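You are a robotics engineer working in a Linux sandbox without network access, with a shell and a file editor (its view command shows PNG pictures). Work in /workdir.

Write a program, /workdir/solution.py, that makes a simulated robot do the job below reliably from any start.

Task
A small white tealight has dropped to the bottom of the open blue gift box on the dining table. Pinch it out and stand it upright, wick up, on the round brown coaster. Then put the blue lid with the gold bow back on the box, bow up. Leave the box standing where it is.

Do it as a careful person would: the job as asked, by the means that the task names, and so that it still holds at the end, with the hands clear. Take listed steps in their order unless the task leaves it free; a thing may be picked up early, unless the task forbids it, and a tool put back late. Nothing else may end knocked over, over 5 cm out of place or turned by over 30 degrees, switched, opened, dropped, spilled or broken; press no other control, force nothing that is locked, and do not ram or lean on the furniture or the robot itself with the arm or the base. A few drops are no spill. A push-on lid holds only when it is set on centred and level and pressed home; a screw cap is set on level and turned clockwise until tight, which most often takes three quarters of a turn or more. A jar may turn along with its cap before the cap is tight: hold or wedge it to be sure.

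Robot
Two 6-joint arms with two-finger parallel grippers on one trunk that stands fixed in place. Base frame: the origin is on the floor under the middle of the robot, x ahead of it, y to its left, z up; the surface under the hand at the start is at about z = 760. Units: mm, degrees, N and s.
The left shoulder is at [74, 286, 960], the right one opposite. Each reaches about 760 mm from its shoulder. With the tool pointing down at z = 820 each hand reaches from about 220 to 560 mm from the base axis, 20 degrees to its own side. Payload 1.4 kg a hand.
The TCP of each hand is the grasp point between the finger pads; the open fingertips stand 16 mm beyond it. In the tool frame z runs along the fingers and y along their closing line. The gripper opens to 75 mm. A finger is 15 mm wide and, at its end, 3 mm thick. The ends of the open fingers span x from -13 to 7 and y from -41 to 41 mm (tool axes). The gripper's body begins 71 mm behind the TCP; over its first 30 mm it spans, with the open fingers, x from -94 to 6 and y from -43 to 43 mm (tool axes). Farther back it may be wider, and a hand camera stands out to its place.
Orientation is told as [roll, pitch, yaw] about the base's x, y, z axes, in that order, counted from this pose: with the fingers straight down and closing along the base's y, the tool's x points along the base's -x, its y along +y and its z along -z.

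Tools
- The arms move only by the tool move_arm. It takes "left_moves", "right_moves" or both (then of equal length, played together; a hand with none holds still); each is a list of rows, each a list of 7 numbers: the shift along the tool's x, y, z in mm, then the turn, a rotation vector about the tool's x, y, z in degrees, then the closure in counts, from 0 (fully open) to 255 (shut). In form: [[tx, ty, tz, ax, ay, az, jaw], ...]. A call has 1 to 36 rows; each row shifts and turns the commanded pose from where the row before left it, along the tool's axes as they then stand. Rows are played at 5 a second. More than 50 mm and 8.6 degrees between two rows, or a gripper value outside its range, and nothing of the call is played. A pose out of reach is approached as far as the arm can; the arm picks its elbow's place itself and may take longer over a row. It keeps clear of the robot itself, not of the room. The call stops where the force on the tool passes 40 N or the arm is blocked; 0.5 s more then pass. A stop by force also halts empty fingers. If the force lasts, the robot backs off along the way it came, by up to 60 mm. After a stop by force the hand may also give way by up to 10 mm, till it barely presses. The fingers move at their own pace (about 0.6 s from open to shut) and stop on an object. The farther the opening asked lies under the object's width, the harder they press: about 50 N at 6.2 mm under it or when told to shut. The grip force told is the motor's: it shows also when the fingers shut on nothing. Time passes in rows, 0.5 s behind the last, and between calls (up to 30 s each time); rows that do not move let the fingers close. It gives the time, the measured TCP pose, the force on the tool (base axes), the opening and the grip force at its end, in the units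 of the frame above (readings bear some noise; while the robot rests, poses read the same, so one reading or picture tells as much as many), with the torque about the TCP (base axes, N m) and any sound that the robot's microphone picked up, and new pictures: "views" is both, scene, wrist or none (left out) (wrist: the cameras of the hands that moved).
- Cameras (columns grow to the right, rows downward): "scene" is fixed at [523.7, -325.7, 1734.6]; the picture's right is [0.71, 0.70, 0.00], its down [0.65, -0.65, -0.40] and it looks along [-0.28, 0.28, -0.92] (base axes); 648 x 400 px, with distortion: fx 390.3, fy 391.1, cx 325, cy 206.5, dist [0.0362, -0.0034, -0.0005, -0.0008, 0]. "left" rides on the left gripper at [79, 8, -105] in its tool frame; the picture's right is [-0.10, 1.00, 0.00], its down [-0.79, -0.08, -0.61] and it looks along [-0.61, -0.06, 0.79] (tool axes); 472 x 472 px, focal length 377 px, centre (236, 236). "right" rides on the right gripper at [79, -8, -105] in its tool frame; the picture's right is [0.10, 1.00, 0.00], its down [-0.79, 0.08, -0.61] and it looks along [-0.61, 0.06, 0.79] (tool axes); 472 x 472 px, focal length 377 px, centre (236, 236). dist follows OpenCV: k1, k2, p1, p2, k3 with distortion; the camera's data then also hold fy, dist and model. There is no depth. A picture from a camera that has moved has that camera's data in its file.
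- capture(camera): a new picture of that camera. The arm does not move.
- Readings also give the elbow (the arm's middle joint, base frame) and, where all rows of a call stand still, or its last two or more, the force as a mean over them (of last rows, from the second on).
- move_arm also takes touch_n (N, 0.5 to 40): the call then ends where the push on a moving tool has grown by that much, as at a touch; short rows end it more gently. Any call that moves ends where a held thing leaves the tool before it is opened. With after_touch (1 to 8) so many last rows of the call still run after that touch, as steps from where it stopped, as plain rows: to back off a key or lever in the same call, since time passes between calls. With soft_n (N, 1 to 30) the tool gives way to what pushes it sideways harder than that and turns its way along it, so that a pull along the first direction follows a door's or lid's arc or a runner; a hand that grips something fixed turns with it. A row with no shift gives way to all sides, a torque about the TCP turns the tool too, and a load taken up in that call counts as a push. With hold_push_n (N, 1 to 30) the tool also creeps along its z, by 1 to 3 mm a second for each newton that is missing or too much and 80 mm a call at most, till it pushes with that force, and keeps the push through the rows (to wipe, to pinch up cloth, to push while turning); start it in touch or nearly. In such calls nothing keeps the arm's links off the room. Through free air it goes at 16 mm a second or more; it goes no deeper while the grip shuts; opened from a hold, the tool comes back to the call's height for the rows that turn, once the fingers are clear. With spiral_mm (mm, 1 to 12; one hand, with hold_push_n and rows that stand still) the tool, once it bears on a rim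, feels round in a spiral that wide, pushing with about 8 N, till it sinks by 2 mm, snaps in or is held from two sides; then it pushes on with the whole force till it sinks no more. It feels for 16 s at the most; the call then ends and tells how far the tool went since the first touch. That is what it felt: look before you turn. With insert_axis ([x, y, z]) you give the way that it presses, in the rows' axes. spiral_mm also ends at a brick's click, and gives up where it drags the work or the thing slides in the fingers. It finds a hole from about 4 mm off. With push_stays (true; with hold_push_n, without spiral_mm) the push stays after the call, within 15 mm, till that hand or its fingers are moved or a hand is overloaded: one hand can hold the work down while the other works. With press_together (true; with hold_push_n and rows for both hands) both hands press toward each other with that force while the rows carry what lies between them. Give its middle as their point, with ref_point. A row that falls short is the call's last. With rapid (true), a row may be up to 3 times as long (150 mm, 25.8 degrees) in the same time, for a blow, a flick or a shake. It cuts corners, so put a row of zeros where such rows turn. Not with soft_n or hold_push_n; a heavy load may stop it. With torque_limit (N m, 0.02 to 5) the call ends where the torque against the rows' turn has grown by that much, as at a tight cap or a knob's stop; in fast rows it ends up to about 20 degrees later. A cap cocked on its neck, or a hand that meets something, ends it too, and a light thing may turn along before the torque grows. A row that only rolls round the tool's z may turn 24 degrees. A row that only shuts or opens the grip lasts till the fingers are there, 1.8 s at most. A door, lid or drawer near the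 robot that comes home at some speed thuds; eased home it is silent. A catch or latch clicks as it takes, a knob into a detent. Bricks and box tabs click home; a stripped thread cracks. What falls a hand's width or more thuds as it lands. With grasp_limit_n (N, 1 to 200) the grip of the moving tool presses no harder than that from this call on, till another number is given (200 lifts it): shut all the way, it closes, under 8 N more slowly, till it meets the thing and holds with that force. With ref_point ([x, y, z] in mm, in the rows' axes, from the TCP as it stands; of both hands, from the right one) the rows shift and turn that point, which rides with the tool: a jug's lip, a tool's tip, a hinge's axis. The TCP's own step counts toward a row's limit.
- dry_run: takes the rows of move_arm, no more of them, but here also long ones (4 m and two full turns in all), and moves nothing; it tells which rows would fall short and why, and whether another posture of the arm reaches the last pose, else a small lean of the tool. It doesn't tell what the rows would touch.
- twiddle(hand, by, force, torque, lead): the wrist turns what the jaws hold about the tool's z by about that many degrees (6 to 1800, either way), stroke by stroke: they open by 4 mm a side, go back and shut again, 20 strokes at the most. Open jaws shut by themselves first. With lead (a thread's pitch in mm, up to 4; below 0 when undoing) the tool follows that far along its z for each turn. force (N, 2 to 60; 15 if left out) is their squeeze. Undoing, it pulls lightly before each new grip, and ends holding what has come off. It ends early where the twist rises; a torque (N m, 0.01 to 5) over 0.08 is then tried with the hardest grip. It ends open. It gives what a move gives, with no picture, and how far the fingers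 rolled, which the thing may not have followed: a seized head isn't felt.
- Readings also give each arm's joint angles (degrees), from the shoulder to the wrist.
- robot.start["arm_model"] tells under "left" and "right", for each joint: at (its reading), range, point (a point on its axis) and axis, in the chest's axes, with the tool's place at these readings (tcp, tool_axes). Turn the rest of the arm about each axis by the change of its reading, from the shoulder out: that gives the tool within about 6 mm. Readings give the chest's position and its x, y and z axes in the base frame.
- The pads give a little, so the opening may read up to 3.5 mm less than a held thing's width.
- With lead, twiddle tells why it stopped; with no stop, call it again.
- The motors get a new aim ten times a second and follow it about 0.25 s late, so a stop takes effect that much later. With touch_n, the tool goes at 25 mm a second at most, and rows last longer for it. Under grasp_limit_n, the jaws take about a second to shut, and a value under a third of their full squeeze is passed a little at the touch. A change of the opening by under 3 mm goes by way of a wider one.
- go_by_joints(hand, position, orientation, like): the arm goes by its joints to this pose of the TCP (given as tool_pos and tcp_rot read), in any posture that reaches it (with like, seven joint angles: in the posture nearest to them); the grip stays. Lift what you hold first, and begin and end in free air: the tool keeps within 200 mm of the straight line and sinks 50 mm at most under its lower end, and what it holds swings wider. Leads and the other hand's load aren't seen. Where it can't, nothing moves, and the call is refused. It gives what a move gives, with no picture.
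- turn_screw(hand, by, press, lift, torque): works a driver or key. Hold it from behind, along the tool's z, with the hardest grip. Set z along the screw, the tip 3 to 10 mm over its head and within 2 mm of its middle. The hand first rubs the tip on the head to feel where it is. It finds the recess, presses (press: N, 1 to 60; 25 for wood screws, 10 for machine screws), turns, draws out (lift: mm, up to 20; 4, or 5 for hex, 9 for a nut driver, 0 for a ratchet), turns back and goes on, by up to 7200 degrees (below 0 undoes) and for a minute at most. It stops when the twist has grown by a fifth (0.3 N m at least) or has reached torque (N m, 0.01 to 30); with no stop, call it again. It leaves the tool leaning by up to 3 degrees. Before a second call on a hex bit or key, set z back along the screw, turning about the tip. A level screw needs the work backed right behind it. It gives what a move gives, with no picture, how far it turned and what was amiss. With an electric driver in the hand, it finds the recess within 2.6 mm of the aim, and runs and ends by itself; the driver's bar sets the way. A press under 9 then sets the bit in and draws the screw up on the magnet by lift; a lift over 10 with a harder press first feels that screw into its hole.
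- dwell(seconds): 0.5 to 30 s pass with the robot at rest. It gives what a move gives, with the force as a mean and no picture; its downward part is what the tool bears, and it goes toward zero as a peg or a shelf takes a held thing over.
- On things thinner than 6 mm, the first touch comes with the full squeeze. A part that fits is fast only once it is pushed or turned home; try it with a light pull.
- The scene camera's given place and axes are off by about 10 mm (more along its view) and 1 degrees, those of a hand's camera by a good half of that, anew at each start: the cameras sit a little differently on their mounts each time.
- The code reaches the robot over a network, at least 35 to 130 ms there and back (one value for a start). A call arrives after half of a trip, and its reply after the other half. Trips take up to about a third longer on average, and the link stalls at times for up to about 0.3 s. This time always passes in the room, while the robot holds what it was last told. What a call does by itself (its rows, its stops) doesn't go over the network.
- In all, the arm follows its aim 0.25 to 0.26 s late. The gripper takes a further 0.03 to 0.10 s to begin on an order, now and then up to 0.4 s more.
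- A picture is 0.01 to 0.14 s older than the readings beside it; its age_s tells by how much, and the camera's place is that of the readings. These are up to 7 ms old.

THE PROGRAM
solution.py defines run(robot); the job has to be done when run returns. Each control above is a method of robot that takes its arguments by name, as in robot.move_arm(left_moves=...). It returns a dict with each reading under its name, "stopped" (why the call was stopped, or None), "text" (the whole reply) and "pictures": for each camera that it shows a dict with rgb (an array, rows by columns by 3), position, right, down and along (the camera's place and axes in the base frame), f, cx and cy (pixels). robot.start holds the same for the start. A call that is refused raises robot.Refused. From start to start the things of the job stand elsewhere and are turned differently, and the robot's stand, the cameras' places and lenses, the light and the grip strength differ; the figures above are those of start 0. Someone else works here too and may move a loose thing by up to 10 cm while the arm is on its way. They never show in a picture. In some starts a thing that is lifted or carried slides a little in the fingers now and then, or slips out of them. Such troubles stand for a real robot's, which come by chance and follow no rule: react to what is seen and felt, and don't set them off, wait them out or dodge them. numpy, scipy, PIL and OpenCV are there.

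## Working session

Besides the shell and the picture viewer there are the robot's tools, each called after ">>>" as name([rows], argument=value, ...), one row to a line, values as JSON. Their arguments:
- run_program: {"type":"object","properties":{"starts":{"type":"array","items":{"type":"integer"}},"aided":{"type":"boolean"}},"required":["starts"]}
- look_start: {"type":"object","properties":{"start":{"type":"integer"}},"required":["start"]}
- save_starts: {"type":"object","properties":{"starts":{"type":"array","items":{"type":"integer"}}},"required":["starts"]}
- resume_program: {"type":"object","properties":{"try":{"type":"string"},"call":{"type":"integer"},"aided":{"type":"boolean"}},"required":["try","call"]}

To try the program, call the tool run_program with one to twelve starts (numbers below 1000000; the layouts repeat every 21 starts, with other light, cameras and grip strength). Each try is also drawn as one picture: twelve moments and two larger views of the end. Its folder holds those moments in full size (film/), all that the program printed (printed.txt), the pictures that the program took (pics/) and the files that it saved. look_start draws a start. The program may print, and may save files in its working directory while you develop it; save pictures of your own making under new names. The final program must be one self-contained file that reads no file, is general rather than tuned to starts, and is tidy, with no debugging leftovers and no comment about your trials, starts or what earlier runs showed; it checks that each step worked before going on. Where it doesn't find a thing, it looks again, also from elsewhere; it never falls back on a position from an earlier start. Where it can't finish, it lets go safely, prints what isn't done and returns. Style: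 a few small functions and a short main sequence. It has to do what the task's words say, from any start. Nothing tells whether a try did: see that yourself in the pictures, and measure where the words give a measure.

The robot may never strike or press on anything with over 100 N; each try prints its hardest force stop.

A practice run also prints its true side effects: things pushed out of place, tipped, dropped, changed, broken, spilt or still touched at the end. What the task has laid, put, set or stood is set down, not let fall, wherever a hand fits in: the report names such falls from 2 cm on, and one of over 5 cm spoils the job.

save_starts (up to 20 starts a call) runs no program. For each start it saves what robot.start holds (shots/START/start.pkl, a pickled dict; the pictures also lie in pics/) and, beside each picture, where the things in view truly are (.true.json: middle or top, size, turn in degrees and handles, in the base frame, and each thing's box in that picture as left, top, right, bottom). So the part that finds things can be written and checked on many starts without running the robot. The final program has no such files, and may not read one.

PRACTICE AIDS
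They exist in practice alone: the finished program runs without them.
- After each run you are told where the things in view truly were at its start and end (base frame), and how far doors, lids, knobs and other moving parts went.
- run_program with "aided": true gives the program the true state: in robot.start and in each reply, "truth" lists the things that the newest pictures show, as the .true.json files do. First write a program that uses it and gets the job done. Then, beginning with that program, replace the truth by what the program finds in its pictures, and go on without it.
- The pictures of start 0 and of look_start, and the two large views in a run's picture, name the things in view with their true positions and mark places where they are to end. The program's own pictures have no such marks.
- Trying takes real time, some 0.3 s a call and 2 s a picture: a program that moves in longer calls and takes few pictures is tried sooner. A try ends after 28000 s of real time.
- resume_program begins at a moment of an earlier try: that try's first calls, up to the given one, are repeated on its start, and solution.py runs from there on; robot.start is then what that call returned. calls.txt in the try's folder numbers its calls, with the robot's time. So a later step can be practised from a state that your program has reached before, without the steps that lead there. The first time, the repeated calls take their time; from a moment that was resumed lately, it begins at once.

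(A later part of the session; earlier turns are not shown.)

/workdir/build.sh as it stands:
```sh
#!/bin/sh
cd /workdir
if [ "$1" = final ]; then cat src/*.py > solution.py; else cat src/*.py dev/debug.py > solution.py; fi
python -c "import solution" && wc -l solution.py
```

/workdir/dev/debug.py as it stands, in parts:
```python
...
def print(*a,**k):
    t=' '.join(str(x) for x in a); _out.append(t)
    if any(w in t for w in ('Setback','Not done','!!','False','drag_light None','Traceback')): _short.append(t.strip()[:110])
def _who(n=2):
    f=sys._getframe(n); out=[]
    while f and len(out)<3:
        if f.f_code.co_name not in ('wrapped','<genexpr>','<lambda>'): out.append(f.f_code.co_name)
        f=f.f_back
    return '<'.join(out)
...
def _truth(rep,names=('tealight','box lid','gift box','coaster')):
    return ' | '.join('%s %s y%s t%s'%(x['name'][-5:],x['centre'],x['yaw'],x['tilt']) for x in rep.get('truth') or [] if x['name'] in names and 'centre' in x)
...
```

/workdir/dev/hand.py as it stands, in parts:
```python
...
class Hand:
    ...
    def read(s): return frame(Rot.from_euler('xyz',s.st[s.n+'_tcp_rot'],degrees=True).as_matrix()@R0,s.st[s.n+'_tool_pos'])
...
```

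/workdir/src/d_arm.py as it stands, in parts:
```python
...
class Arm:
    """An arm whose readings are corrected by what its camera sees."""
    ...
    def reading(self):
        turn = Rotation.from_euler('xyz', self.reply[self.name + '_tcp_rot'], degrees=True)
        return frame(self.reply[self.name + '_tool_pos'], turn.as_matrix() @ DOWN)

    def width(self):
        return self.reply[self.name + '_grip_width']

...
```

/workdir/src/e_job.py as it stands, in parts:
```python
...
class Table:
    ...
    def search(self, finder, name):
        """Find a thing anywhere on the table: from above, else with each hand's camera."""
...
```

>>> run_program(starts=[12,17,18,19,20,21,22,23,24,25,26,27], aided=true)

```text
start 12: the program ran to its end; ended at 121 s after 105 calls; force stops 0; side effects: none; picture: runs/011_start12/film.png
truly, at the start (base frame, mm): tealight middle [536.0, 0.0, 772.0], turned -90.0 degrees; coaster top [625.0, -285.0, 766.0], turned -2.0 degrees; box lid middle [504.0, 328.0, 786.0], turned 74.0 degrees; gift box middle [536.0, 0.0, 808.0], turned -90.0 degrees; napkin ring middle [386.0, -120.0, 774.0], turned -90.0 degrees; coaster middle [625.0, -285.0, 763.0], turned -2.0 degrees
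truly, at the end (base frame, mm): tealight middle [624.0, -289.0, 774.0], turned -86.0 degrees; coaster top [625.0, -285.0, 766.0], turned -2.0 degrees; box lid middle [539.0, -8.0, 857.0], turned -1.0 degrees; gift box middle [539.0, -9.0, 808.0], turned -91.0 degrees; napkin ring middle [386.0, -120.0, 774.0], turned -90.0 degrees; coaster middle [625.0, -285.0, 763.0], turned -2.0 degrees
pinch_light False; drag_light None

start 17: the program ran to its end; ended at 90 s after 80 calls; force stops 0; side effects: none; picture: runs/011_start17/film.png
truly, at the start (base frame, mm): tealight middle [520.0, -148.0, 772.0], turned -90.0 degrees; coaster top [566.0, -387.0, 766.0], turned 11.0 degrees; box lid middle [446.0, 29.0, 786.0], turned 37.0 degrees; gift box middle [520.0, -148.0, 808.0], turned -90.0 degrees; napkin ring middle [370.0, -268.0, 774.0], turned -90.0 degrees; coaster middle [566.0, -387.0, 763.0], turned 11.0 degrees
truly, at the end (base frame, mm): tealight middle [568.0, -388.0, 774.0], turned -100.0 degrees; coaster top [566.0, -387.0, 766.0], turned 11.0 degrees; box lid middle [523.0, -146.0, 857.0], turned 1.0 degrees; gift box middle [524.0, -145.0, 808.0], turned -89.0 degrees; napkin ring middle [370.0, -268.0, 774.0], turned -90.0 degrees; coaster middle [566.0, -387.0, 763.0], turned 11.0 degrees; jar lid middle [692.0, 400.0, 816.0], turned -10.0 degrees

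start 18: the program ran to its end; ended at 126 s after 105 calls; force stops 0; side effects: none; picture: runs/011_start18/film.png
truly, at the start (base frame, mm): tealight middle [520.0, -37.0, 772.0], turned -90.0 degrees; coaster top [566.0, -193.0, 766.0], turned 3.0 degrees; box lid middle [393.0, 230.0, 786.0], turned 49.0 degrees; gift box middle [520.0, -37.0, 808.0], turned -90.0 degrees; napkin ring middle [370.0, -157.0, 774.0], turned -90.0 degrees; coaster middle [566.0, -193.0, 763.0], turned 3.0 degrees
truly, at the end (base frame, mm): tealight middle [571.0, -197.0, 774.0], turned -176.0 degrees; coaster top [569.0, -193.0, 766.0], turned 4.0 degrees; box lid middle [523.0, -34.0, 857.0], turned 1.0 degrees; gift box middle [523.0, -33.0, 808.0], turned -89.0 degrees; napkin ring middle [370.0, -157.0, 774.0], turned -90.0 degrees; coaster middle [569.0, -193.0, 763.0], turned 4.0 degrees
pinch_light False; drag_light None

start 19: the program ran to its end; ended at 93 s after 80 calls; force stops 0; side effects: none; picture: runs/011_start19/film.png
truly, at the start (base frame, mm): tealight middle [520.0, -183.0, 772.0], turned -90.0 degrees; coaster top [635.0, -336.0, 766.0], turned -95.0 degrees; box lid middle [430.0, 125.0, 786.0], turned 68.0 degrees; gift box middle [520.0, -183.0, 808.0], turned -90.0 degrees; napkin ring middle [370.0, -303.0, 774.0], turned -90.0 degrees; coaster middle [635.0, -336.0, 763.0], turned -95.0 degrees
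truly, at the end (base frame, mm): tealight middle [636.0, -337.0, 774.0], turned -88.0 degrees; coaster top [635.0, -336.0, 766.0], turned -95.0 degrees; box lid middle [525.0, -176.0, 857.0], turned 1.0 degrees; gift box middle [525.0, -177.0, 808.0], turned -89.0 degrees; napkin ring middle [370.0, -303.0, 774.0], turned -90.0 degrees; coaster middle [635.0, -336.0, 763.0], turned -95.0 degrees

start 20: the program ran to its end; ended at 95 s after 84 calls; force stops 0; side effects: none; picture: runs/011_start20/film.png
truly, at the start (base frame, mm): tealight middle [570.0, 237.0, 772.0], turned -90.0 degrees; coaster top [530.0, 4.0, 766.0], turned -5.0 degrees; box lid middle [554.0, 503.0, 786.0], turned 23.0 degrees; gift box middle [570.0, 237.0, 808.0], turned -90.0 degrees; napkin ring middle [420.0, 117.0, 774.0], turned -90.0 degrees; coaster middle [530.0, 4.0, 763.0], turned -5.0 degrees
truly, at the end (base frame, mm): tealight middle [532.0, 6.0, 774.0], turned -118.0 degrees; coaster top [530.0, 4.0, 766.0], turned -5.0 degrees; box lid middle [575.0, 226.0, 857.0], turned 0.0 degrees; gift box middle [575.0, 228.0, 808.0], turned -90.0 degrees; napkin ring middle [420.0, 117.0, 774.0], turned -90.0 degrees; coaster middle [530.0, 4.0, 763.0], turned -5.0 degrees

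start 21: the program ran to its end; ended at 129 s after 102 calls; force stops 0; side effects: none; picture: runs/011_start21/film.png
truly, at the start (base frame, mm): tealight middle [470.0, -127.0, 772.0], turned -90.0 degrees; coaster top [329.0, -381.0, 766.0], turned 41.0 degrees; box lid middle [334.0, 157.0, 786.0], turned 117.0 degrees; gift box middle [470.0, -127.0, 808.0], turned -90.0 degrees; napkin ring middle [320.0, -247.0, 774.0], turned -90.0 degrees; coaster middle [329.0, -381.0, 763.0], turned 41.0 degrees
truly, at the end (base frame, mm): tealight middle [332.0, -377.0, 774.0], turned 168.0 degrees; coaster top [329.0, -381.0, 766.0], turned 41.0 degrees; box lid middle [474.0, -123.0, 857.0], turned 0.0 degrees; gift box middle [474.0, -123.0, 808.0], turned -90.0 degrees; napkin ring middle [320.0, -247.0, 774.0], turned -90.0 degrees; coaster middle [329.0, -381.0, 763.0], turned 41.0 degrees; jar lid middle [642.0, 400.0, 816.0], turned -10.0 degrees; small snowy fir tree middle [735.0, 274.0, 950.0], turned -115.0 degrees
pinch_light False; drag_light None

start 22: the program ran to its end; ended at 91 s after 80 calls; force stops 0; side effects: none; picture: runs/011_start22/film.png
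truly, at the start (base frame, mm): tealight middle [520.0, -162.0, 772.0], turned -90.0 degrees; coaster top [570.0, -339.0, 766.0], turned 52.0 degrees; box lid middle [517.0, 78.0, 786.0], turned 38.0 degrees; gift box middle [520.0, -162.0, 808.0], turned -90.0 degrees; napkin ring middle [370.0, -282.0, 774.0], turned -90.0 degrees; coaster middle [570.0, -339.0, 763.0], turned 52.0 degrees
truly, at the end (base frame, mm): tealight middle [572.0, -336.0, 774.0], turned -89.0 degrees; coaster top [570.0, -339.0, 766.0], turned 52.0 degrees; box lid middle [523.0, -160.0, 857.0], turned 0.0 degrees; gift box middle [523.0, -159.0, 808.0], turned -90.0 degrees; napkin ring middle [370.0, -282.0, 774.0], turned -90.0 degrees; coaster middle [570.0, -339.0, 763.0], turned 52.0 degrees

start 23: the program ran to its end; ended at 90 s after 77 calls; force stops 0; side effects: none; picture: runs/011_start23/film.png
truly, at the start (base frame, mm): tealight middle [520.0, 162.0, 772.0], turned -90.0 degrees; coaster top [498.0, 6.0, 766.0], turned -14.0 degrees; box lid middle [452.0, 375.0, 786.0], turned -178.0 degrees; gift box middle [520.0, 162.0, 808.0], turned -90.0 degrees; napkin ring middle [370.0, 42.0, 774.0], turned -90.0 degrees; coaster middle [498.0, 6.0, 763.0], turned -14.0 degrees
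truly, at the end (base frame, mm): tealight middle [501.0, 2.0, 774.0], turned -130.0 degrees; coaster top [498.0, 6.0, 766.0], turned -14.0 degrees; box lid middle [523.0, 159.0, 857.0], turned 179.0 degrees; napkin ring middle [370.0, 42.0, 774.0], turned -90.0 degrees; coaster middle [498.0, 6.0, 763.0], turned -14.0 degrees; jar lid middle [692.0, 450.0, 816.0], turned -10.0 degrees

start 24: the program ran to its end; ended at 127 s after 110 calls; force stops 0; side effects: none; picture: runs/011_start24/film.png
truly, at the start (base frame, mm): tealight middle [520.0, -110.0, 772.0], turned -90.0 degrees; coaster top [589.0, -412.0, 766.0], turned -94.0 degrees; box lid middle [454.0, 143.0, 786.0], turned -23.0 degrees; gift box middle [520.0, -110.0, 808.0], turned -90.0 degrees; napkin ring middle [370.0, -230.0, 774.0], turned -90.0 degrees; coaster middle [589.0, -412.0, 763.0], turned -94.0 degrees
truly, at the end (base frame, mm): tealight middle [591.0, -410.0, 774.0], turned -103.0 degrees; coaster top [589.0, -412.0, 766.0], turned -94.0 degrees; box lid middle [524.0, -108.0, 857.0], turned 1.0 degrees; gift box middle [524.0, -108.0, 808.0], turned -89.0 degrees; napkin ring middle [370.0, -230.0, 774.0], turned -90.0 degrees; coaster middle [589.0, -412.0, 763.0], turned -94.0 degrees

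start 25: the program ran to its end; ended at 92 s after 84 calls; force stops 0; side effects: none; picture: runs/011_start25/film.png
truly, at the start (base frame, mm): tealight middle [520.0, -247.0, 772.0], turned -90.0 degrees; coaster top [571.0, -443.0, 766.0], turned -70.0 degrees; box lid middle [388.0, -48.0, 786.0], turned 89.0 degrees; gift box middle [520.0, -247.0, 808.0], turned -90.0 degrees; napkin ring middle [370.0, -367.0, 774.0], turned -90.0 degrees; coaster middle [571.0, -443.0, 763.0], turned -70.0 degrees
truly, at the end (base frame, mm): tealight middle [571.0, -446.0, 774.0], turned -108.0 degrees; box lid middle [523.0, -246.0, 857.0], turned 2.0 degrees; gift box middle [523.0, -246.0, 808.0], turned -89.0 degrees; napkin ring middle [370.0, -367.0, 774.0], turned -90.0 degrees; coaster middle [571.0, -443.0, 763.0], turned -70.0 degrees; jar lid middle [692.0, 400.0, 816.0], turned -10.0 degrees

start 26: the program ran to its end; ended at 87 s after 76 calls; force stops 0; side effects: none; picture: runs/011_start26/film.png
truly, at the start (base frame, mm): tealight middle [417.0, 0.0, 772.0], turned -90.0 degrees; coaster top [332.0, -233.0, 766.0], turned -38.0 degrees; box lid middle [345.0, 329.0, 786.0], turned -116.0 degrees; gift box middle [417.0, 0.0, 808.0], turned -90.0 degrees; napkin ring middle [267.0, -120.0, 774.0], turned -90.0 degrees; coaster middle [332.0, -233.0, 763.0], turned -38.0 degrees
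truly, at the end (base frame, mm): tealight middle [335.0, -231.0, 774.0], turned -82.0 degrees; coaster top [332.0, -233.0, 766.0], turned -38.0 degrees; box lid middle [419.0, -1.0, 857.0], turned -180.0 degrees; gift box middle [419.0, -2.0, 808.0], turned -90.0 degrees; coaster middle [332.0, -233.0, 763.0], turned -38.0 degrees; napkin ring middle [267.0, -120.0, 774.0], turned -90.0 degrees; jar lid middle [642.0, 450.0, 816.0], turned -10.0 degrees; small snowy fir tree middle [735.0, 324.0, 950.0], turned -115.0 degrees

start 27: the program ran to its end; ended at 92 s after 82 calls; force stops 0; side effects: none; picture: runs/011_start27/film.png
truly, at the start (base frame, mm): tealight middle [520.0, -143.0, 772.0], turned -90.0 degrees; coaster top [561.0, -358.0, 766.0], turned 25.0 degrees; box lid middle [404.0, 117.0, 786.0], turned 60.0 degrees; gift box middle [520.0, -143.0, 808.0], turned -90.0 degrees; napkin ring middle [370.0, -263.0, 774.0], turned -90.0 degrees; coaster middle [561.0, -358.0, 763.0], turned 25.0 degrees
truly, at the end (base frame, mm): tealight middle [562.0, -356.0, 774.0], turned -101.0 degrees; coaster top [561.0, -358.0, 766.0], turned 25.0 degrees; box lid middle [529.0, -144.0, 857.0], turned 1.0 degrees; gift box middle [529.0, -143.0, 808.0], turned -89.0 degrees; napkin ring middle [370.0, -263.0, 774.0], turned -90.0 degrees; coaster middle [561.0, -358.0, 763.0], turned 25.0 degrees
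```

```bash
cd /workdir; cat > dev/summ.py <<'EOF'
import sys,glob,re,numpy as np
np.set_printoptions(precision=0,suppress=True,linewidth=200)
for d in sorted(glob.glob(f'runs/{sys.argv[1]}*'),key=lambda d:(d[5:8],int(d.split('start')[-1]))):
    L=open(d+'/dbg.txt').read().split('\n')
    held=[re.findall(r'-?\d+\.?\d*',l) for l in L if 'lid_in_hand (' in l]
    held=' '.join('(%.0f %.0f p%.0f)'%(float(h[0]),float(h[2]),abs(float(h[4]))) for h in held)
    tl=[re.search(r'light \[.*?, .*?, (.*?)\] y\S+ t(\d+)',l) for l in L if l.startswith('  look') and 'place_light<stand_light<' in l]
    tl=[m.groups() for m in tl if m]
    grips=[l.split()[-1] for l in L if l.startswith('  grip') and ' 0 ->' in l]
    n=sum('measure<hook_lid' in l for l in L)
    mz=[l.split('miss')[1].split(']')[0].split()[-1] for l in L if l.startswith('  move') and 'place_light<stand_light<' in l]
    print(d[5:],'grips',*grips,'|',held,'| hooks',n,'|',tl,mz)
EOF
python dev/summ.py 011; for s in 20 27; do echo == $s; sed -n '/measure<hook_lid/,$p' runs/011_start$s/dbg.txt | grep -v "covered\|correct" | sed 's/light.*| x lid/lid/; s/| aster.*//; s/lid_on_box<measure<hook_lid//; s/hook_lid<seat_lid<shut_box//' | cut -c1-150 | head -24; done
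```

```text
011_start12 grips 0.0 36.4 16.3 | (24 40 p40) (24 40 p40) | hooks 6 | [('829.0', '1')] ['0.4', '2.9']
011_start17 grips 36.7 16.5 | (14 45 p25) (14 45 p25) | hooks 5 | [('825.0', '0')] ['0.8', '2.9']
011_start18 grips 37.1 16.2 | (28 37 p45) (27 37 p45) | hooks 5 | [('825.0', '7')] ['-0.5', '8.9']
011_start19 grips 36.8 15.7 | (20 43 p30) (18 44 p30) | hooks 6 | [('797.0', '3')] ['1.6', '1.5']
011_start20 grips 36.5 16.8 | (18 43 p30) (18 43 p30) | hooks 6 | [('823.0', '3')] ['-1.2', '5.']
011_start21 grips 36.5 16.4 | (23 40 p40) (22 41 p40) | hooks 5 | [('827.0', '2')] ['-1.3', '3.5']
011_start22 grips 36.6 16.3 | (23 40 p40) (23 40 p40) | hooks 5 | [('828.0', '1')] ['0.8', '3.9']
011_start23 grips 36.4 15.1 | (16 47 p25) (16 47 p25) | hooks 5 | [('821.0', '2')] ['1.4', '4.6']
011_start24 grips 36.7 15.1 16.4 | (16 46 p25) (15 46 p25) (16 46 p25) (24 40 p40) (25 40 p40) | hooks 5 | [('825.0', '0')] ['-2.', '3.2']
011_start25 grips 36.5 15.7 | (14 47 p25) (14 47 p24) | hooks 5 | [('825.0', '2')] ['-0.8', '2.3']
011_start26 grips 36.5 15.0 | (16 46 p25) (16 46 p25) | hooks 5 | [('825.0', '1')] ['-0.6', '3.']
011_start27 grips 36.4 16.3 | (18 43 p30) (17 43 p30) | hooks 6 | [('828.0', '1')] ['-0.4', '3.4']
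== 20
  look 16 r  mount 1.00 lid [565.0, 239.0, 914.0] y-1.0 t2 | t box [570.0, 237.0, 808.0] y-90.0 t0 
    track lid_edges 0.85 [ -4.3   2.2 127.3] y-0.3 s1.2
  move l  t=78 [537.3 250.5 929. ] y2 t36 m91 miss [ 0.3  0.8 -4.2] w 16.5
  look 17 r  mount 1.00 lid [559.0, 245.0, 907.0] y0.0 t8 | t box [570.0, 237.0, 808.0] y-90.0 t0 
    track lid_edges 0.84 [ -7.    6.  119.8] y-0.6 s8.4
  move l  t=80 [537.3 250.5 908. ] y2 t36 m101 miss [-0.  0.  2.] w 16.5
  look 18 r  mount 1.00 lid [560.0, 246.0, 891.0] y0.0 t9 | t box [570.0, 237.0, 808.0] y-90.0 t0 
    track lid_edges 0.75 [ -6.6   6.9 104.9] y-0.6 s9.3
  move l  t=82 [546.  241.2 907. ] y2 t36 m93 miss [-2.6  0.6 -1.6] w 16.5
  look 19 r  mount 1.00 lid [565.0, 240.0, 887.0] y0.0 t9 | t box [570.0, 237.0, 808.0] y-90.0 t0 
    track lid_edges 0.77 [ -1.5  -0.8 100.1] y-0.5 s9.1
  move l  t=83 [546.  241.2 907. ] y2 t36 m92 miss [-1.7  1.  -1.3] w 16.5
  look 20 r  mount 1.00 lid [567.0, 239.0, 887.0] y0.0 t9 | t box [570.0, 236.0, 808.0] y-90.0 t0 
    track lid_edges 0.75 [ -0.1  -0.5 100.3] y-0.1 s8.4
  move l  t=85 [552.7 234.  889.5] y2 t30 m61 miss [-1.8  2.1 -0.7] w 16.2
  look 21 r  mount 1.00 lid [572.0, 234.0, 868.0] y0.0 t1 | t box [571.0, 235.0, 808.0] y-90.0 t0 
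    track lid_edges 0.62 [ 0.9 -0.5 81. ] y0.3 s0.4
    hook_lid True
  move l seat_lid<shut_box<attempt t=87 [548.9 238.2 873. ] y2 t30 m69 miss [ 0.6 -0.6  2.8] w 16.2
  grip l 45 -> 45.2
  look 22 r lid_on_box<seat_lid<shut_box mount 1.00 lid [575.0, 226.0, 857.0] y0.0 t0 | t box [575.0, 228.0, 808.0] y-90.0 t0 
    track lid_edges 0.64 [ 0.9 -0.5 69.8] y0.4 s0.4
  move l park<retreat<clear t=92 [281.8 333.2 963.2] y-1 t18 m35 miss [ 0.8 -1.1  0.1] w 75.0
  move r park<retreat<clear t=95 [ 267.6 -317.2  954.7] y-4 t12 m28 miss [ 1.  -0.9  2. ] w 75.0
== 27
  look 16 l  mount 0.97 lid [514.0, -139.0, 920.0] y0.0 t1 | t box [520.0, -143.0, 808.0] y-90.0 t0 
    track lid_edges 0.88 [ -5.7   4.  133.3] y-0.0 s1.2
  move r  t=76 [ 491.1 -165.1  928.2] y7 t37 m121 miss [ 0.   1.1 -3. ] w 16.3
  look 17 l  mount 0.97 lid [510.0, -152.0, 907.0] y0.0 t8 | t box [520.0, -143.0, 808.0] y-90.0 t0 
    track lid_edges 0.89 [ -7.   -6.2 120.7] y0.5 s8.3
  move r  t=77 [ 491.1 -165.1  907.2] y7 t37 m130 miss [-0.   0.1 -0.9] w 16.3
  look 18 l  mount 0.97 lid [510.0, -153.0, 889.0] y0.0 t9 | t box [520.0, -143.0, 808.0] y-90.0 t0 
    track lid_edges 0.80 [ -6.6  -7.6 102. ] y0.4 s8.5
  move r  t=79 [ 499.9 -155.9  906.2] y7 t37 m125 miss [ 0.5 -0.4  0.1] w 16.3
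  look 19 l  mount 0.97 lid [519.0, -145.0, 888.0] y0.0 t9 | t box [522.0, -142.0, 808.0] y-90.0 t0 
    track lid_edges 0.79 [  1.   -1.8 101.2] y-0.0 s8.7
  move r  t=80 [ 499.9 -155.9  906.2] y7 t37 m123 miss [-0.6 -0.4 -0.7] w 16.3
  look 20 l  mount 0.97 lid [520.0, -142.0, 888.0] y0.0 t9 | t box [523.0, -140.0, 808.0] y-90.0 t0 
    track lid_edges 0.77 [ -0.5  -0.1 100.7] y0.4 s8.6
  move r  t=82 [ 506.7 -149.   889. ] y7 t30 m86 miss [-1.3 -1.6  0.2] w 16.3
  look 21 l  mount 0.97 lid [525.0, -136.0, 870.0] y0.0 t0 | t box [525.0, -137.0, 808.0] y-90.0 t0 
    track lid_edges 0.77 [ 0.2  0.8 82.6] y-0.3 s0.5
    hook_lid True
  move r seat_lid<shut_box<attempt t=85 [ 502.7 -153.   872.5] y7 t30 m94 miss [1.1 0.4 2.2] w 16.3
  grip r 45 -> 45.2
  look 22 l lid_on_box<seat_lid<shut_box mount 0.97 lid [529.0, -144.0, 857.0] y1.0 t0 | t box [529.0, -143.0, 808.0] y-89.0 t0 
    track lid_edges 0.71 [ 0.2 -1.1 70. ] y0.0 s0.2
  move l park<retreat<clear t=90 [279.5 314.6 963.2] y0 t19 m28 miss [-1.4  1.  -5.9] w 75.1
  move r park<retreat<clear t=92 [ 281.8 -341.6  962.7] y-0 t17 m37 miss [4.  0.3 2.5] w 75.1
```

```bash
cd /workdir && sed -n '/grip r 0 -> 36/,/shows_wick/p' runs/011_start19/dbg.txt | cut -c1-140; sed -n '/grip . 0 -> 37/,/shows_wick/p' runs/011_start18/dbg.txt | cut -c1-140; cat >> dev/debug.py <<'EOF'
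TRACE=('seat_lid',)
_play2=Arm.play
def _pl2(self,steps):
    _play2(self,steps); w=_who()
    f=sys._getframe(1); names=[]
    while f: names.append(f.f_code.co_name); f=f.f_back
    if any(t in names for t in TRACE) and 'hook_lid' not in names and 'watch' not in names:
        r=self.robot.capture(camera='left' if self.name=='right' else 'right')
        print('      trace',w,len(steps),'cmd',self.command[:3,3],'read',self.reading()[:3,3],'w',self.width(),_truth(r,('box lid','gift box')))
Arm.play=_pl2
EOF
./build.sh
```

```text
  grip r 0 -> 36.8
    pinch_light True
  move r watch<place_light<stand_light t=28 [ 558.8 -327.5  902.6] y-0 t25 m89 miss [-2.1 -1.3  0.5] w 36.8
  look 4 r watch<place_light<stand_light mount 1.00 light [545.0, -327.0, 888.0] y-89.0 t1 | x lid [430.0, 125.0, 786.0] y68.0 t0 | t box [5
    find_coaster [ 652.1 -343.3  760. ] y-0.0 s0.0
  move r travel<place_light<stand_light t=30 [ 645.2 -343.3  910. ] y-0 t25 m6 miss [ 1.3 -1.   5.5] w 36.8
  move r travel<place_light<stand_light t=31 [ 645.2 -343.3  837. ] y-0 t25 m28 miss [ -8.6   1.5 -23.2] w 36.8
  look 5 r place_light<stand_light<attempt mount 1.00 light [623.0, -341.0, 797.0] y-88.0 t3 | x lid [430.0, 125.0, 786.0] y68.0 t0 | t box 
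    find_coaster [ 657.1 -339.6  760. ] y-0.0 s0.0
    measure_coaster [ 654.2 -337.8  760.2] y-0.0 s0.0
  move r place_light<stand_light<attempt t=33 [ 646.8 -337.8  802.9] y-0 t28 m47 miss [-0.   0.9  1.6] w 36.8
  move r place_light<stand_light<attempt t=35 [ 646.8 -337.8  787.9] y-0 t28 m49 miss [-0.   1.1  1.5] w 36.8
  grip r 54 -> 54.6
  move r watch<light_stands<stand_light t=39 [ 615.9 -335.3  900. ] y-4 t20 m16 miss [ 2.  -0.8  5.8] w 74.5
  look 6 r watch<light_stands<stand_light mount 1.00 light [636.0, -337.0, 774.0] y-88.0 t0 | x lid [430.0, 125.0, 786.0] y68.0 t0 | t box [
    find_coaster [ 653.8 -340.3  760. ] y-0.0 s0.0
    find_light [ 654.3 -339.8  766. ] y-0.0 s0.0
    shows_wick True
  grip r 0 -> 37.1
    pinch_light True
  move r watch<place_light<stand_light t=60 [ 468.3 -197.7  900. ] y10 t33 m120 miss [-2.4 -1.6 -0.4] w 36.4
  look 8 r watch<place_light<stand_light mount 1.00 light [459.0, -206.0, 885.0] y-176.0 t7 | x lid [393.0, 230.0, 786.0] y49.0 t0 | t box [
    find_coaster [ 576.7 -187.5  760. ] y-0.0 s0.0
  move r travel<place_light<stand_light t=61 [ 568.6 -188.9  910. ] y10 t33 m95 miss [-0.6 -1.   0.7] w 36.4
  move r travel<place_light<stand_light t=62 [ 568.6 -188.9  836. ] y10 t33 m121 miss [ 1.4 -0.3  3.2] w 36.4
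  look 9 r place_light<stand_light<attempt mount 1.00 light [563.0, -197.0, 825.0] y-176.0 t7 | x lid [393.0, 230.0, 786.0] y49.0 t0 | t box
    find_coaster [ 574.2 -187.5  760. ] y-0.0 s0.0
    measure_coaster [ 581.5 -185.6  754.5] y-0.0 s0.0
  move r place_light<stand_light<attempt t=64 [ 573.5 -187.   795.5] y10 t33 m125 miss [-0.6 -0.1 -0.5] w 36.4
  move r place_light<stand_light<attempt t=65 [ 573.5 -187.   780.5] y10 t33 m128 miss [3.4 0.9 8.9] w 36.4
  grip r 54 -> 54.4
  move r watch<light_stands<stand_light t=70 [ 560.1 -190.3  900. ] y12 t12 m22 miss [-1.4  0.6  0.1] w 74.5
  look 10 r watch<light_stands<stand_light mount 1.00 light [571.0, -197.0, 774.0] y-176.0 t0 | x lid [393.0, 230.0, 786.0] y49.0 t0 | t box
    find_coaster [ 582.9 -186.6  760. ] y-0.0 s0.0
    find_light [ 584.5 -188.3  766. ] y-0.0 s0.0
    shows_wick True
1037 solution.py
```

>>> run_program(starts=[20,27], aided=true)

```text
start 20: the program ran to its end; ended at 92 s after 84 calls; force stops 0; side effects: none; picture: runs/012_start20/film.png
truly, at the start (base frame, mm): tealight middle [570.0, 237.0, 772.0], turned -90.0 degrees; coaster top [530.0, 4.0, 766.0], turned -5.0 degrees; box lid middle [554.0, 503.0, 786.0], turned 23.0 degrees; gift box middle [570.0, 237.0, 808.0], turned -90.0 degrees; napkin ring middle [420.0, 117.0, 774.0], turned -90.0 degrees; coaster middle [530.0, 4.0, 763.0], turned -5.0 degrees
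truly, at the end (base frame, mm): tealight middle [532.0, 5.0, 774.0], turned -118.0 degrees; coaster top [530.0, 4.0, 766.0], turned -5.0 degrees; box lid middle [572.0, 234.0, 857.0], turned 0.0 degrees; gift box middle [572.0, 234.0, 808.0], turned -90.0 degrees; napkin ring middle [420.0, 117.0, 774.0], turned -90.0 degrees; coaster middle [530.0, 4.0, 763.0], turned -5.0 degrees

start 27: the program ran to its end; ended at 93 s after 84 calls; force stops 0; side effects: none; picture: runs/012_start27/film.png
truly, at the start (base frame, mm): tealight middle [520.0, -143.0, 772.0], turned -90.0 degrees; coaster top [561.0, -358.0, 766.0], turned 25.0 degrees; box lid middle [404.0, 117.0, 786.0], turned 60.0 degrees; gift box middle [520.0, -143.0, 808.0], turned -90.0 degrees; napkin ring middle [370.0, -263.0, 774.0], turned -90.0 degrees; coaster middle [561.0, -358.0, 763.0], turned 25.0 degrees
truly, at the end (base frame, mm): tealight middle [562.0, -355.0, 774.0], turned -101.0 degrees; coaster top [561.0, -358.0, 766.0], turned 25.0 degrees; box lid middle [524.0, -145.0, 857.0], turned 0.0 degrees; gift box middle [524.0, -144.0, 808.0], turned -90.0 degrees; napkin ring middle [370.0, -263.0, 774.0], turned -90.0 degrees; coaster middle [561.0, -358.0, 763.0], turned 25.0 degrees
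```

```bash
cd /workdir && for s in 20 27; do sed -n '/hook_lid True/,$p' runs/012_start$s/dbg.txt | grep trace | cut -c1-220;  grep -B5 "hook_lid True" runs/012_start$s/dbg.txt | grep look | cut -c90-220; done
```

```text
      trace send<move<_m 4 cmd [566.3 233.2 863.4] read [567.5 234.3 871.6] w 16.5 x lid [572.0, 233.0, 857.0] y0.0 t0 | t box [572.0, 234.0, 808.0] y-90.0 t0
      trace send<move<_m 1 cmd [566.1 233.5 860.2] read [567.8 234.5 870.5] w 16.5 x lid [572.0, 234.0, 856.0] y0.0 t0 | t box [572.0, 234.0, 808.0] y-90.0 t0
      trace grip<_g<release 1 cmd [566.1 233.5 860.2] read [569.5 234.3 870.4] w 45.5 x lid [572.0, 234.0, 857.0] y0.0 t0 | t box [572.0, 234.0, 808.0] y-90.0 t0
      trace send<rise<seat_lid 4 cmd [566.1 233.5 944.3] read [564.6 235.7 933.4] w 45.5 x lid [572.0, 234.0, 857.0] y0.0 t0 | t box [572.0, 234.0, 808.0] y-90.0 t0
 x lid [572.0, 233.0, 870.0] y0.0 t1 | t box [572.0, 234.0, 808.0] y-90.0 t0 | aster [530.0, 4.0, 763.0] y-5.0 t0
      trace send<move<_m 5 cmd [ 516.  -143.2  862.9] read [ 517.2 -144.5  870.8] w 16.3 x lid [521.0, -139.0, 857.0] y0.0 t0 | t box [522.0, -140.0, 808.0] y-90.0 t0
      trace send<move<_m 1 cmd [ 516.1 -143.3  859.7] read [ 517.3 -144.4  869.9] w 16.3 x lid [521.0, -140.0, 856.0] y0.0 t0 | t box [522.0, -140.0, 808.0] y-90.0 t0
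      trace grip<_g<release 1 cmd [ 516.1 -143.3  859.7] read [ 521.1 -141.   870.6] w 45.2 x lid [524.0, -145.0, 857.0] y0.0 t0 | t box [524.0, -144.0, 808.0] y-90.0 t0
      trace send<rise<seat_lid 4 cmd [ 516.1 -143.3  943.5] read [ 515.4 -142.5  935. ] w 45.2 x lid [524.0, -145.0, 857.0] y0.0 t0 | t box [524.0, -144.0, 808.0] y-90.0 t0
0 | x lid [522.0, -140.0, 869.0] y0.0 t0 | t box [522.0, -141.0, 808.0] y-90.0 t0 | aster [561.0, -358.0, 763.0] y25.0 t0
```

```bash
cd /workdir && tail -14 runs/012_start27/calls.txt; cat > solution.py <<'EOF'
import numpy as np
from scipy.spatial.transform import Rotation as R
def run(robot):
    r=robot.start
    def go(dz,n=4,jaw=255):
        nonlocal r
        rot=R.from_euler('xyz',r['right_tcp_rot'],degrees=True).as_matrix()@np.diag([-1.,1,-1])
        d=rot.T@np.array([0,0,dz/n])
        r=robot.move_arm(right_moves=[[*d,0,0,0,jaw]]*n)
        c=robot.capture(camera='left')
        print(dz,r['right_tool_pos'],r['right_force'],r['right_grip_width'],r['stopped'],[l for l in r['text'].split('\n') if 'ound' in l or 'click' in l],[(x['name'],x['centre']) for x in c['truth'] if x['name'] in('box lid','gift box')])
    for dz in (-10,-10,-15,-15,40,20,10,10): go(dz)
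EOF
```

```text
71 79.7 s capture
72 81.7 s move_arm
73 81.8 s capture
74 83.6 s move_arm
75 83.7 s capture
76 84.5 s move_arm
77 84.6 s capture
78 85.5 s move_arm
79 85.6 s capture
80 87.0 s move_arm
81 87.1 s capture
82 87.2 s capture
83 90.2 s move_arm
84 92.5 s move_arm
```

```bash
cd /workdir && cat solution.py | head -80 && ls && tail -40 dev/debug.py && wc -l src/*
```

```text
import numpy as np
from scipy.spatial.transform import Rotation as R
def run(robot):
    r=robot.start
    def go(dz,n=4,jaw=255):
        nonlocal r
        rot=R.from_euler('xyz',r['right_tcp_rot'],degrees=True).as_matrix()@np.diag([-1.,1,-1])
        d=rot.T@np.array([0,0,dz/n])
        r=robot.move_arm(right_moves=[[*d,0,0,0,jaw]]*n)
        c=robot.capture(camera='left')
        print(dz,r['right_tool_pos'],r['right_force'],r['right_grip_width'],r['stopped'],[l for l in r['text'].split('\n') if 'ound' in l or 'click' in l],[(x['name'],x['centre']) for x in c['truth'] if x['name'] in('box lid','gift box')])
    for dz in (-10,-10,-15,-15,40,20,10,10): go(dz)
build.sh
dev
old
pics
runs
shots
solution.py
src
start0
_correct=Arm.correct
def _c(self,seen,true):
    r=_correct(self,seen,true); print('    correct',self.name[0],untwist(inv(true)@seen),'=>',self.shift_error,Rotation.from_matrix(self.turn_error).as_rotvec(degrees=True)); return r
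Arm.correct=_c
_track=track
def track(view,guesses,model,slack=10,least=0.5):
    global fit
    f0=fit; sh=[]
    def f(*a,**k): r=f0(*a,**k); sh.append(r[0]); return r
    fit=f
    try: r=_track(view,guesses,model,slack,least)
    finally: fit=f0
    print('    track',model.__name__,'%.2f'%max(sh),_p(r)); return r
def _wrap(name,fmt):
    f=globals()[name]
    def wrapped(*a,**k):
        r=f(*a,**k); print('   ',name,fmt(r)); return r
    globals()[name]=wrapped
_wrap('find_coaster',_p); _wrap('measure_coaster',_p); _wrap('find_light',_p); _wrap('shows_wick',str); _wrap('lid_in_hand',lambda r:(r[:3,3],Rotation.from_matrix(r[:3,:3]).as_euler('xyz',degrees=True))); _wrap('hook_lid',str); _wrap('pinch_light',str); _wrap('drag_light',str)
_wrap('plan_lid',lambda r:(r[0].name,round(tilt_of(r[1])),_p(r[2])))
class _Spy:
    def __init__(s,r): s.r=r; s.start=r.start; s.Refused=r.Refused; s.last={}
    def __getattr__(s,n):
        def f(**k): s.last=getattr(s.r,n)(**k); return s.last
        return f
_run=run
def run(robot):
    try: _run(_Spy(robot))
    except Exception: print(traceback.format_exc()); raise
    finally: pickle.dump(LOG,open('log.pkl','wb')); open('dbg.txt','w').write('\n'.join(_out)+'\n'); _print('; '.join(_short)[:900])
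TRACE=('seat_lid',)
_play2=Arm.play
def _pl2(self,steps):
    _play2(self,steps); w=_who()
    f=sys._getframe(1); names=[]
    while f: names.append(f.f_code.co_name); f=f.f_back
    if any(t in names for t in TRACE) and 'hook_lid' not in names and 'watch' not in names:
        r=self.robot.capture(camera='left' if self.name=='right' else 'right')
        print('      trace',w,len(steps),'cmd',self.command[:3,3],'read',self.reading()[:3,3],'w',self.width(),_truth(r,('box lid','gift box')))
Arm.play=_pl2
   89 src/a_geo.py
  181 src/b_vis.py
   54 src/c_disc.py
  251 src/d_arm.py
  383 src/e_job.py
  958 total
```

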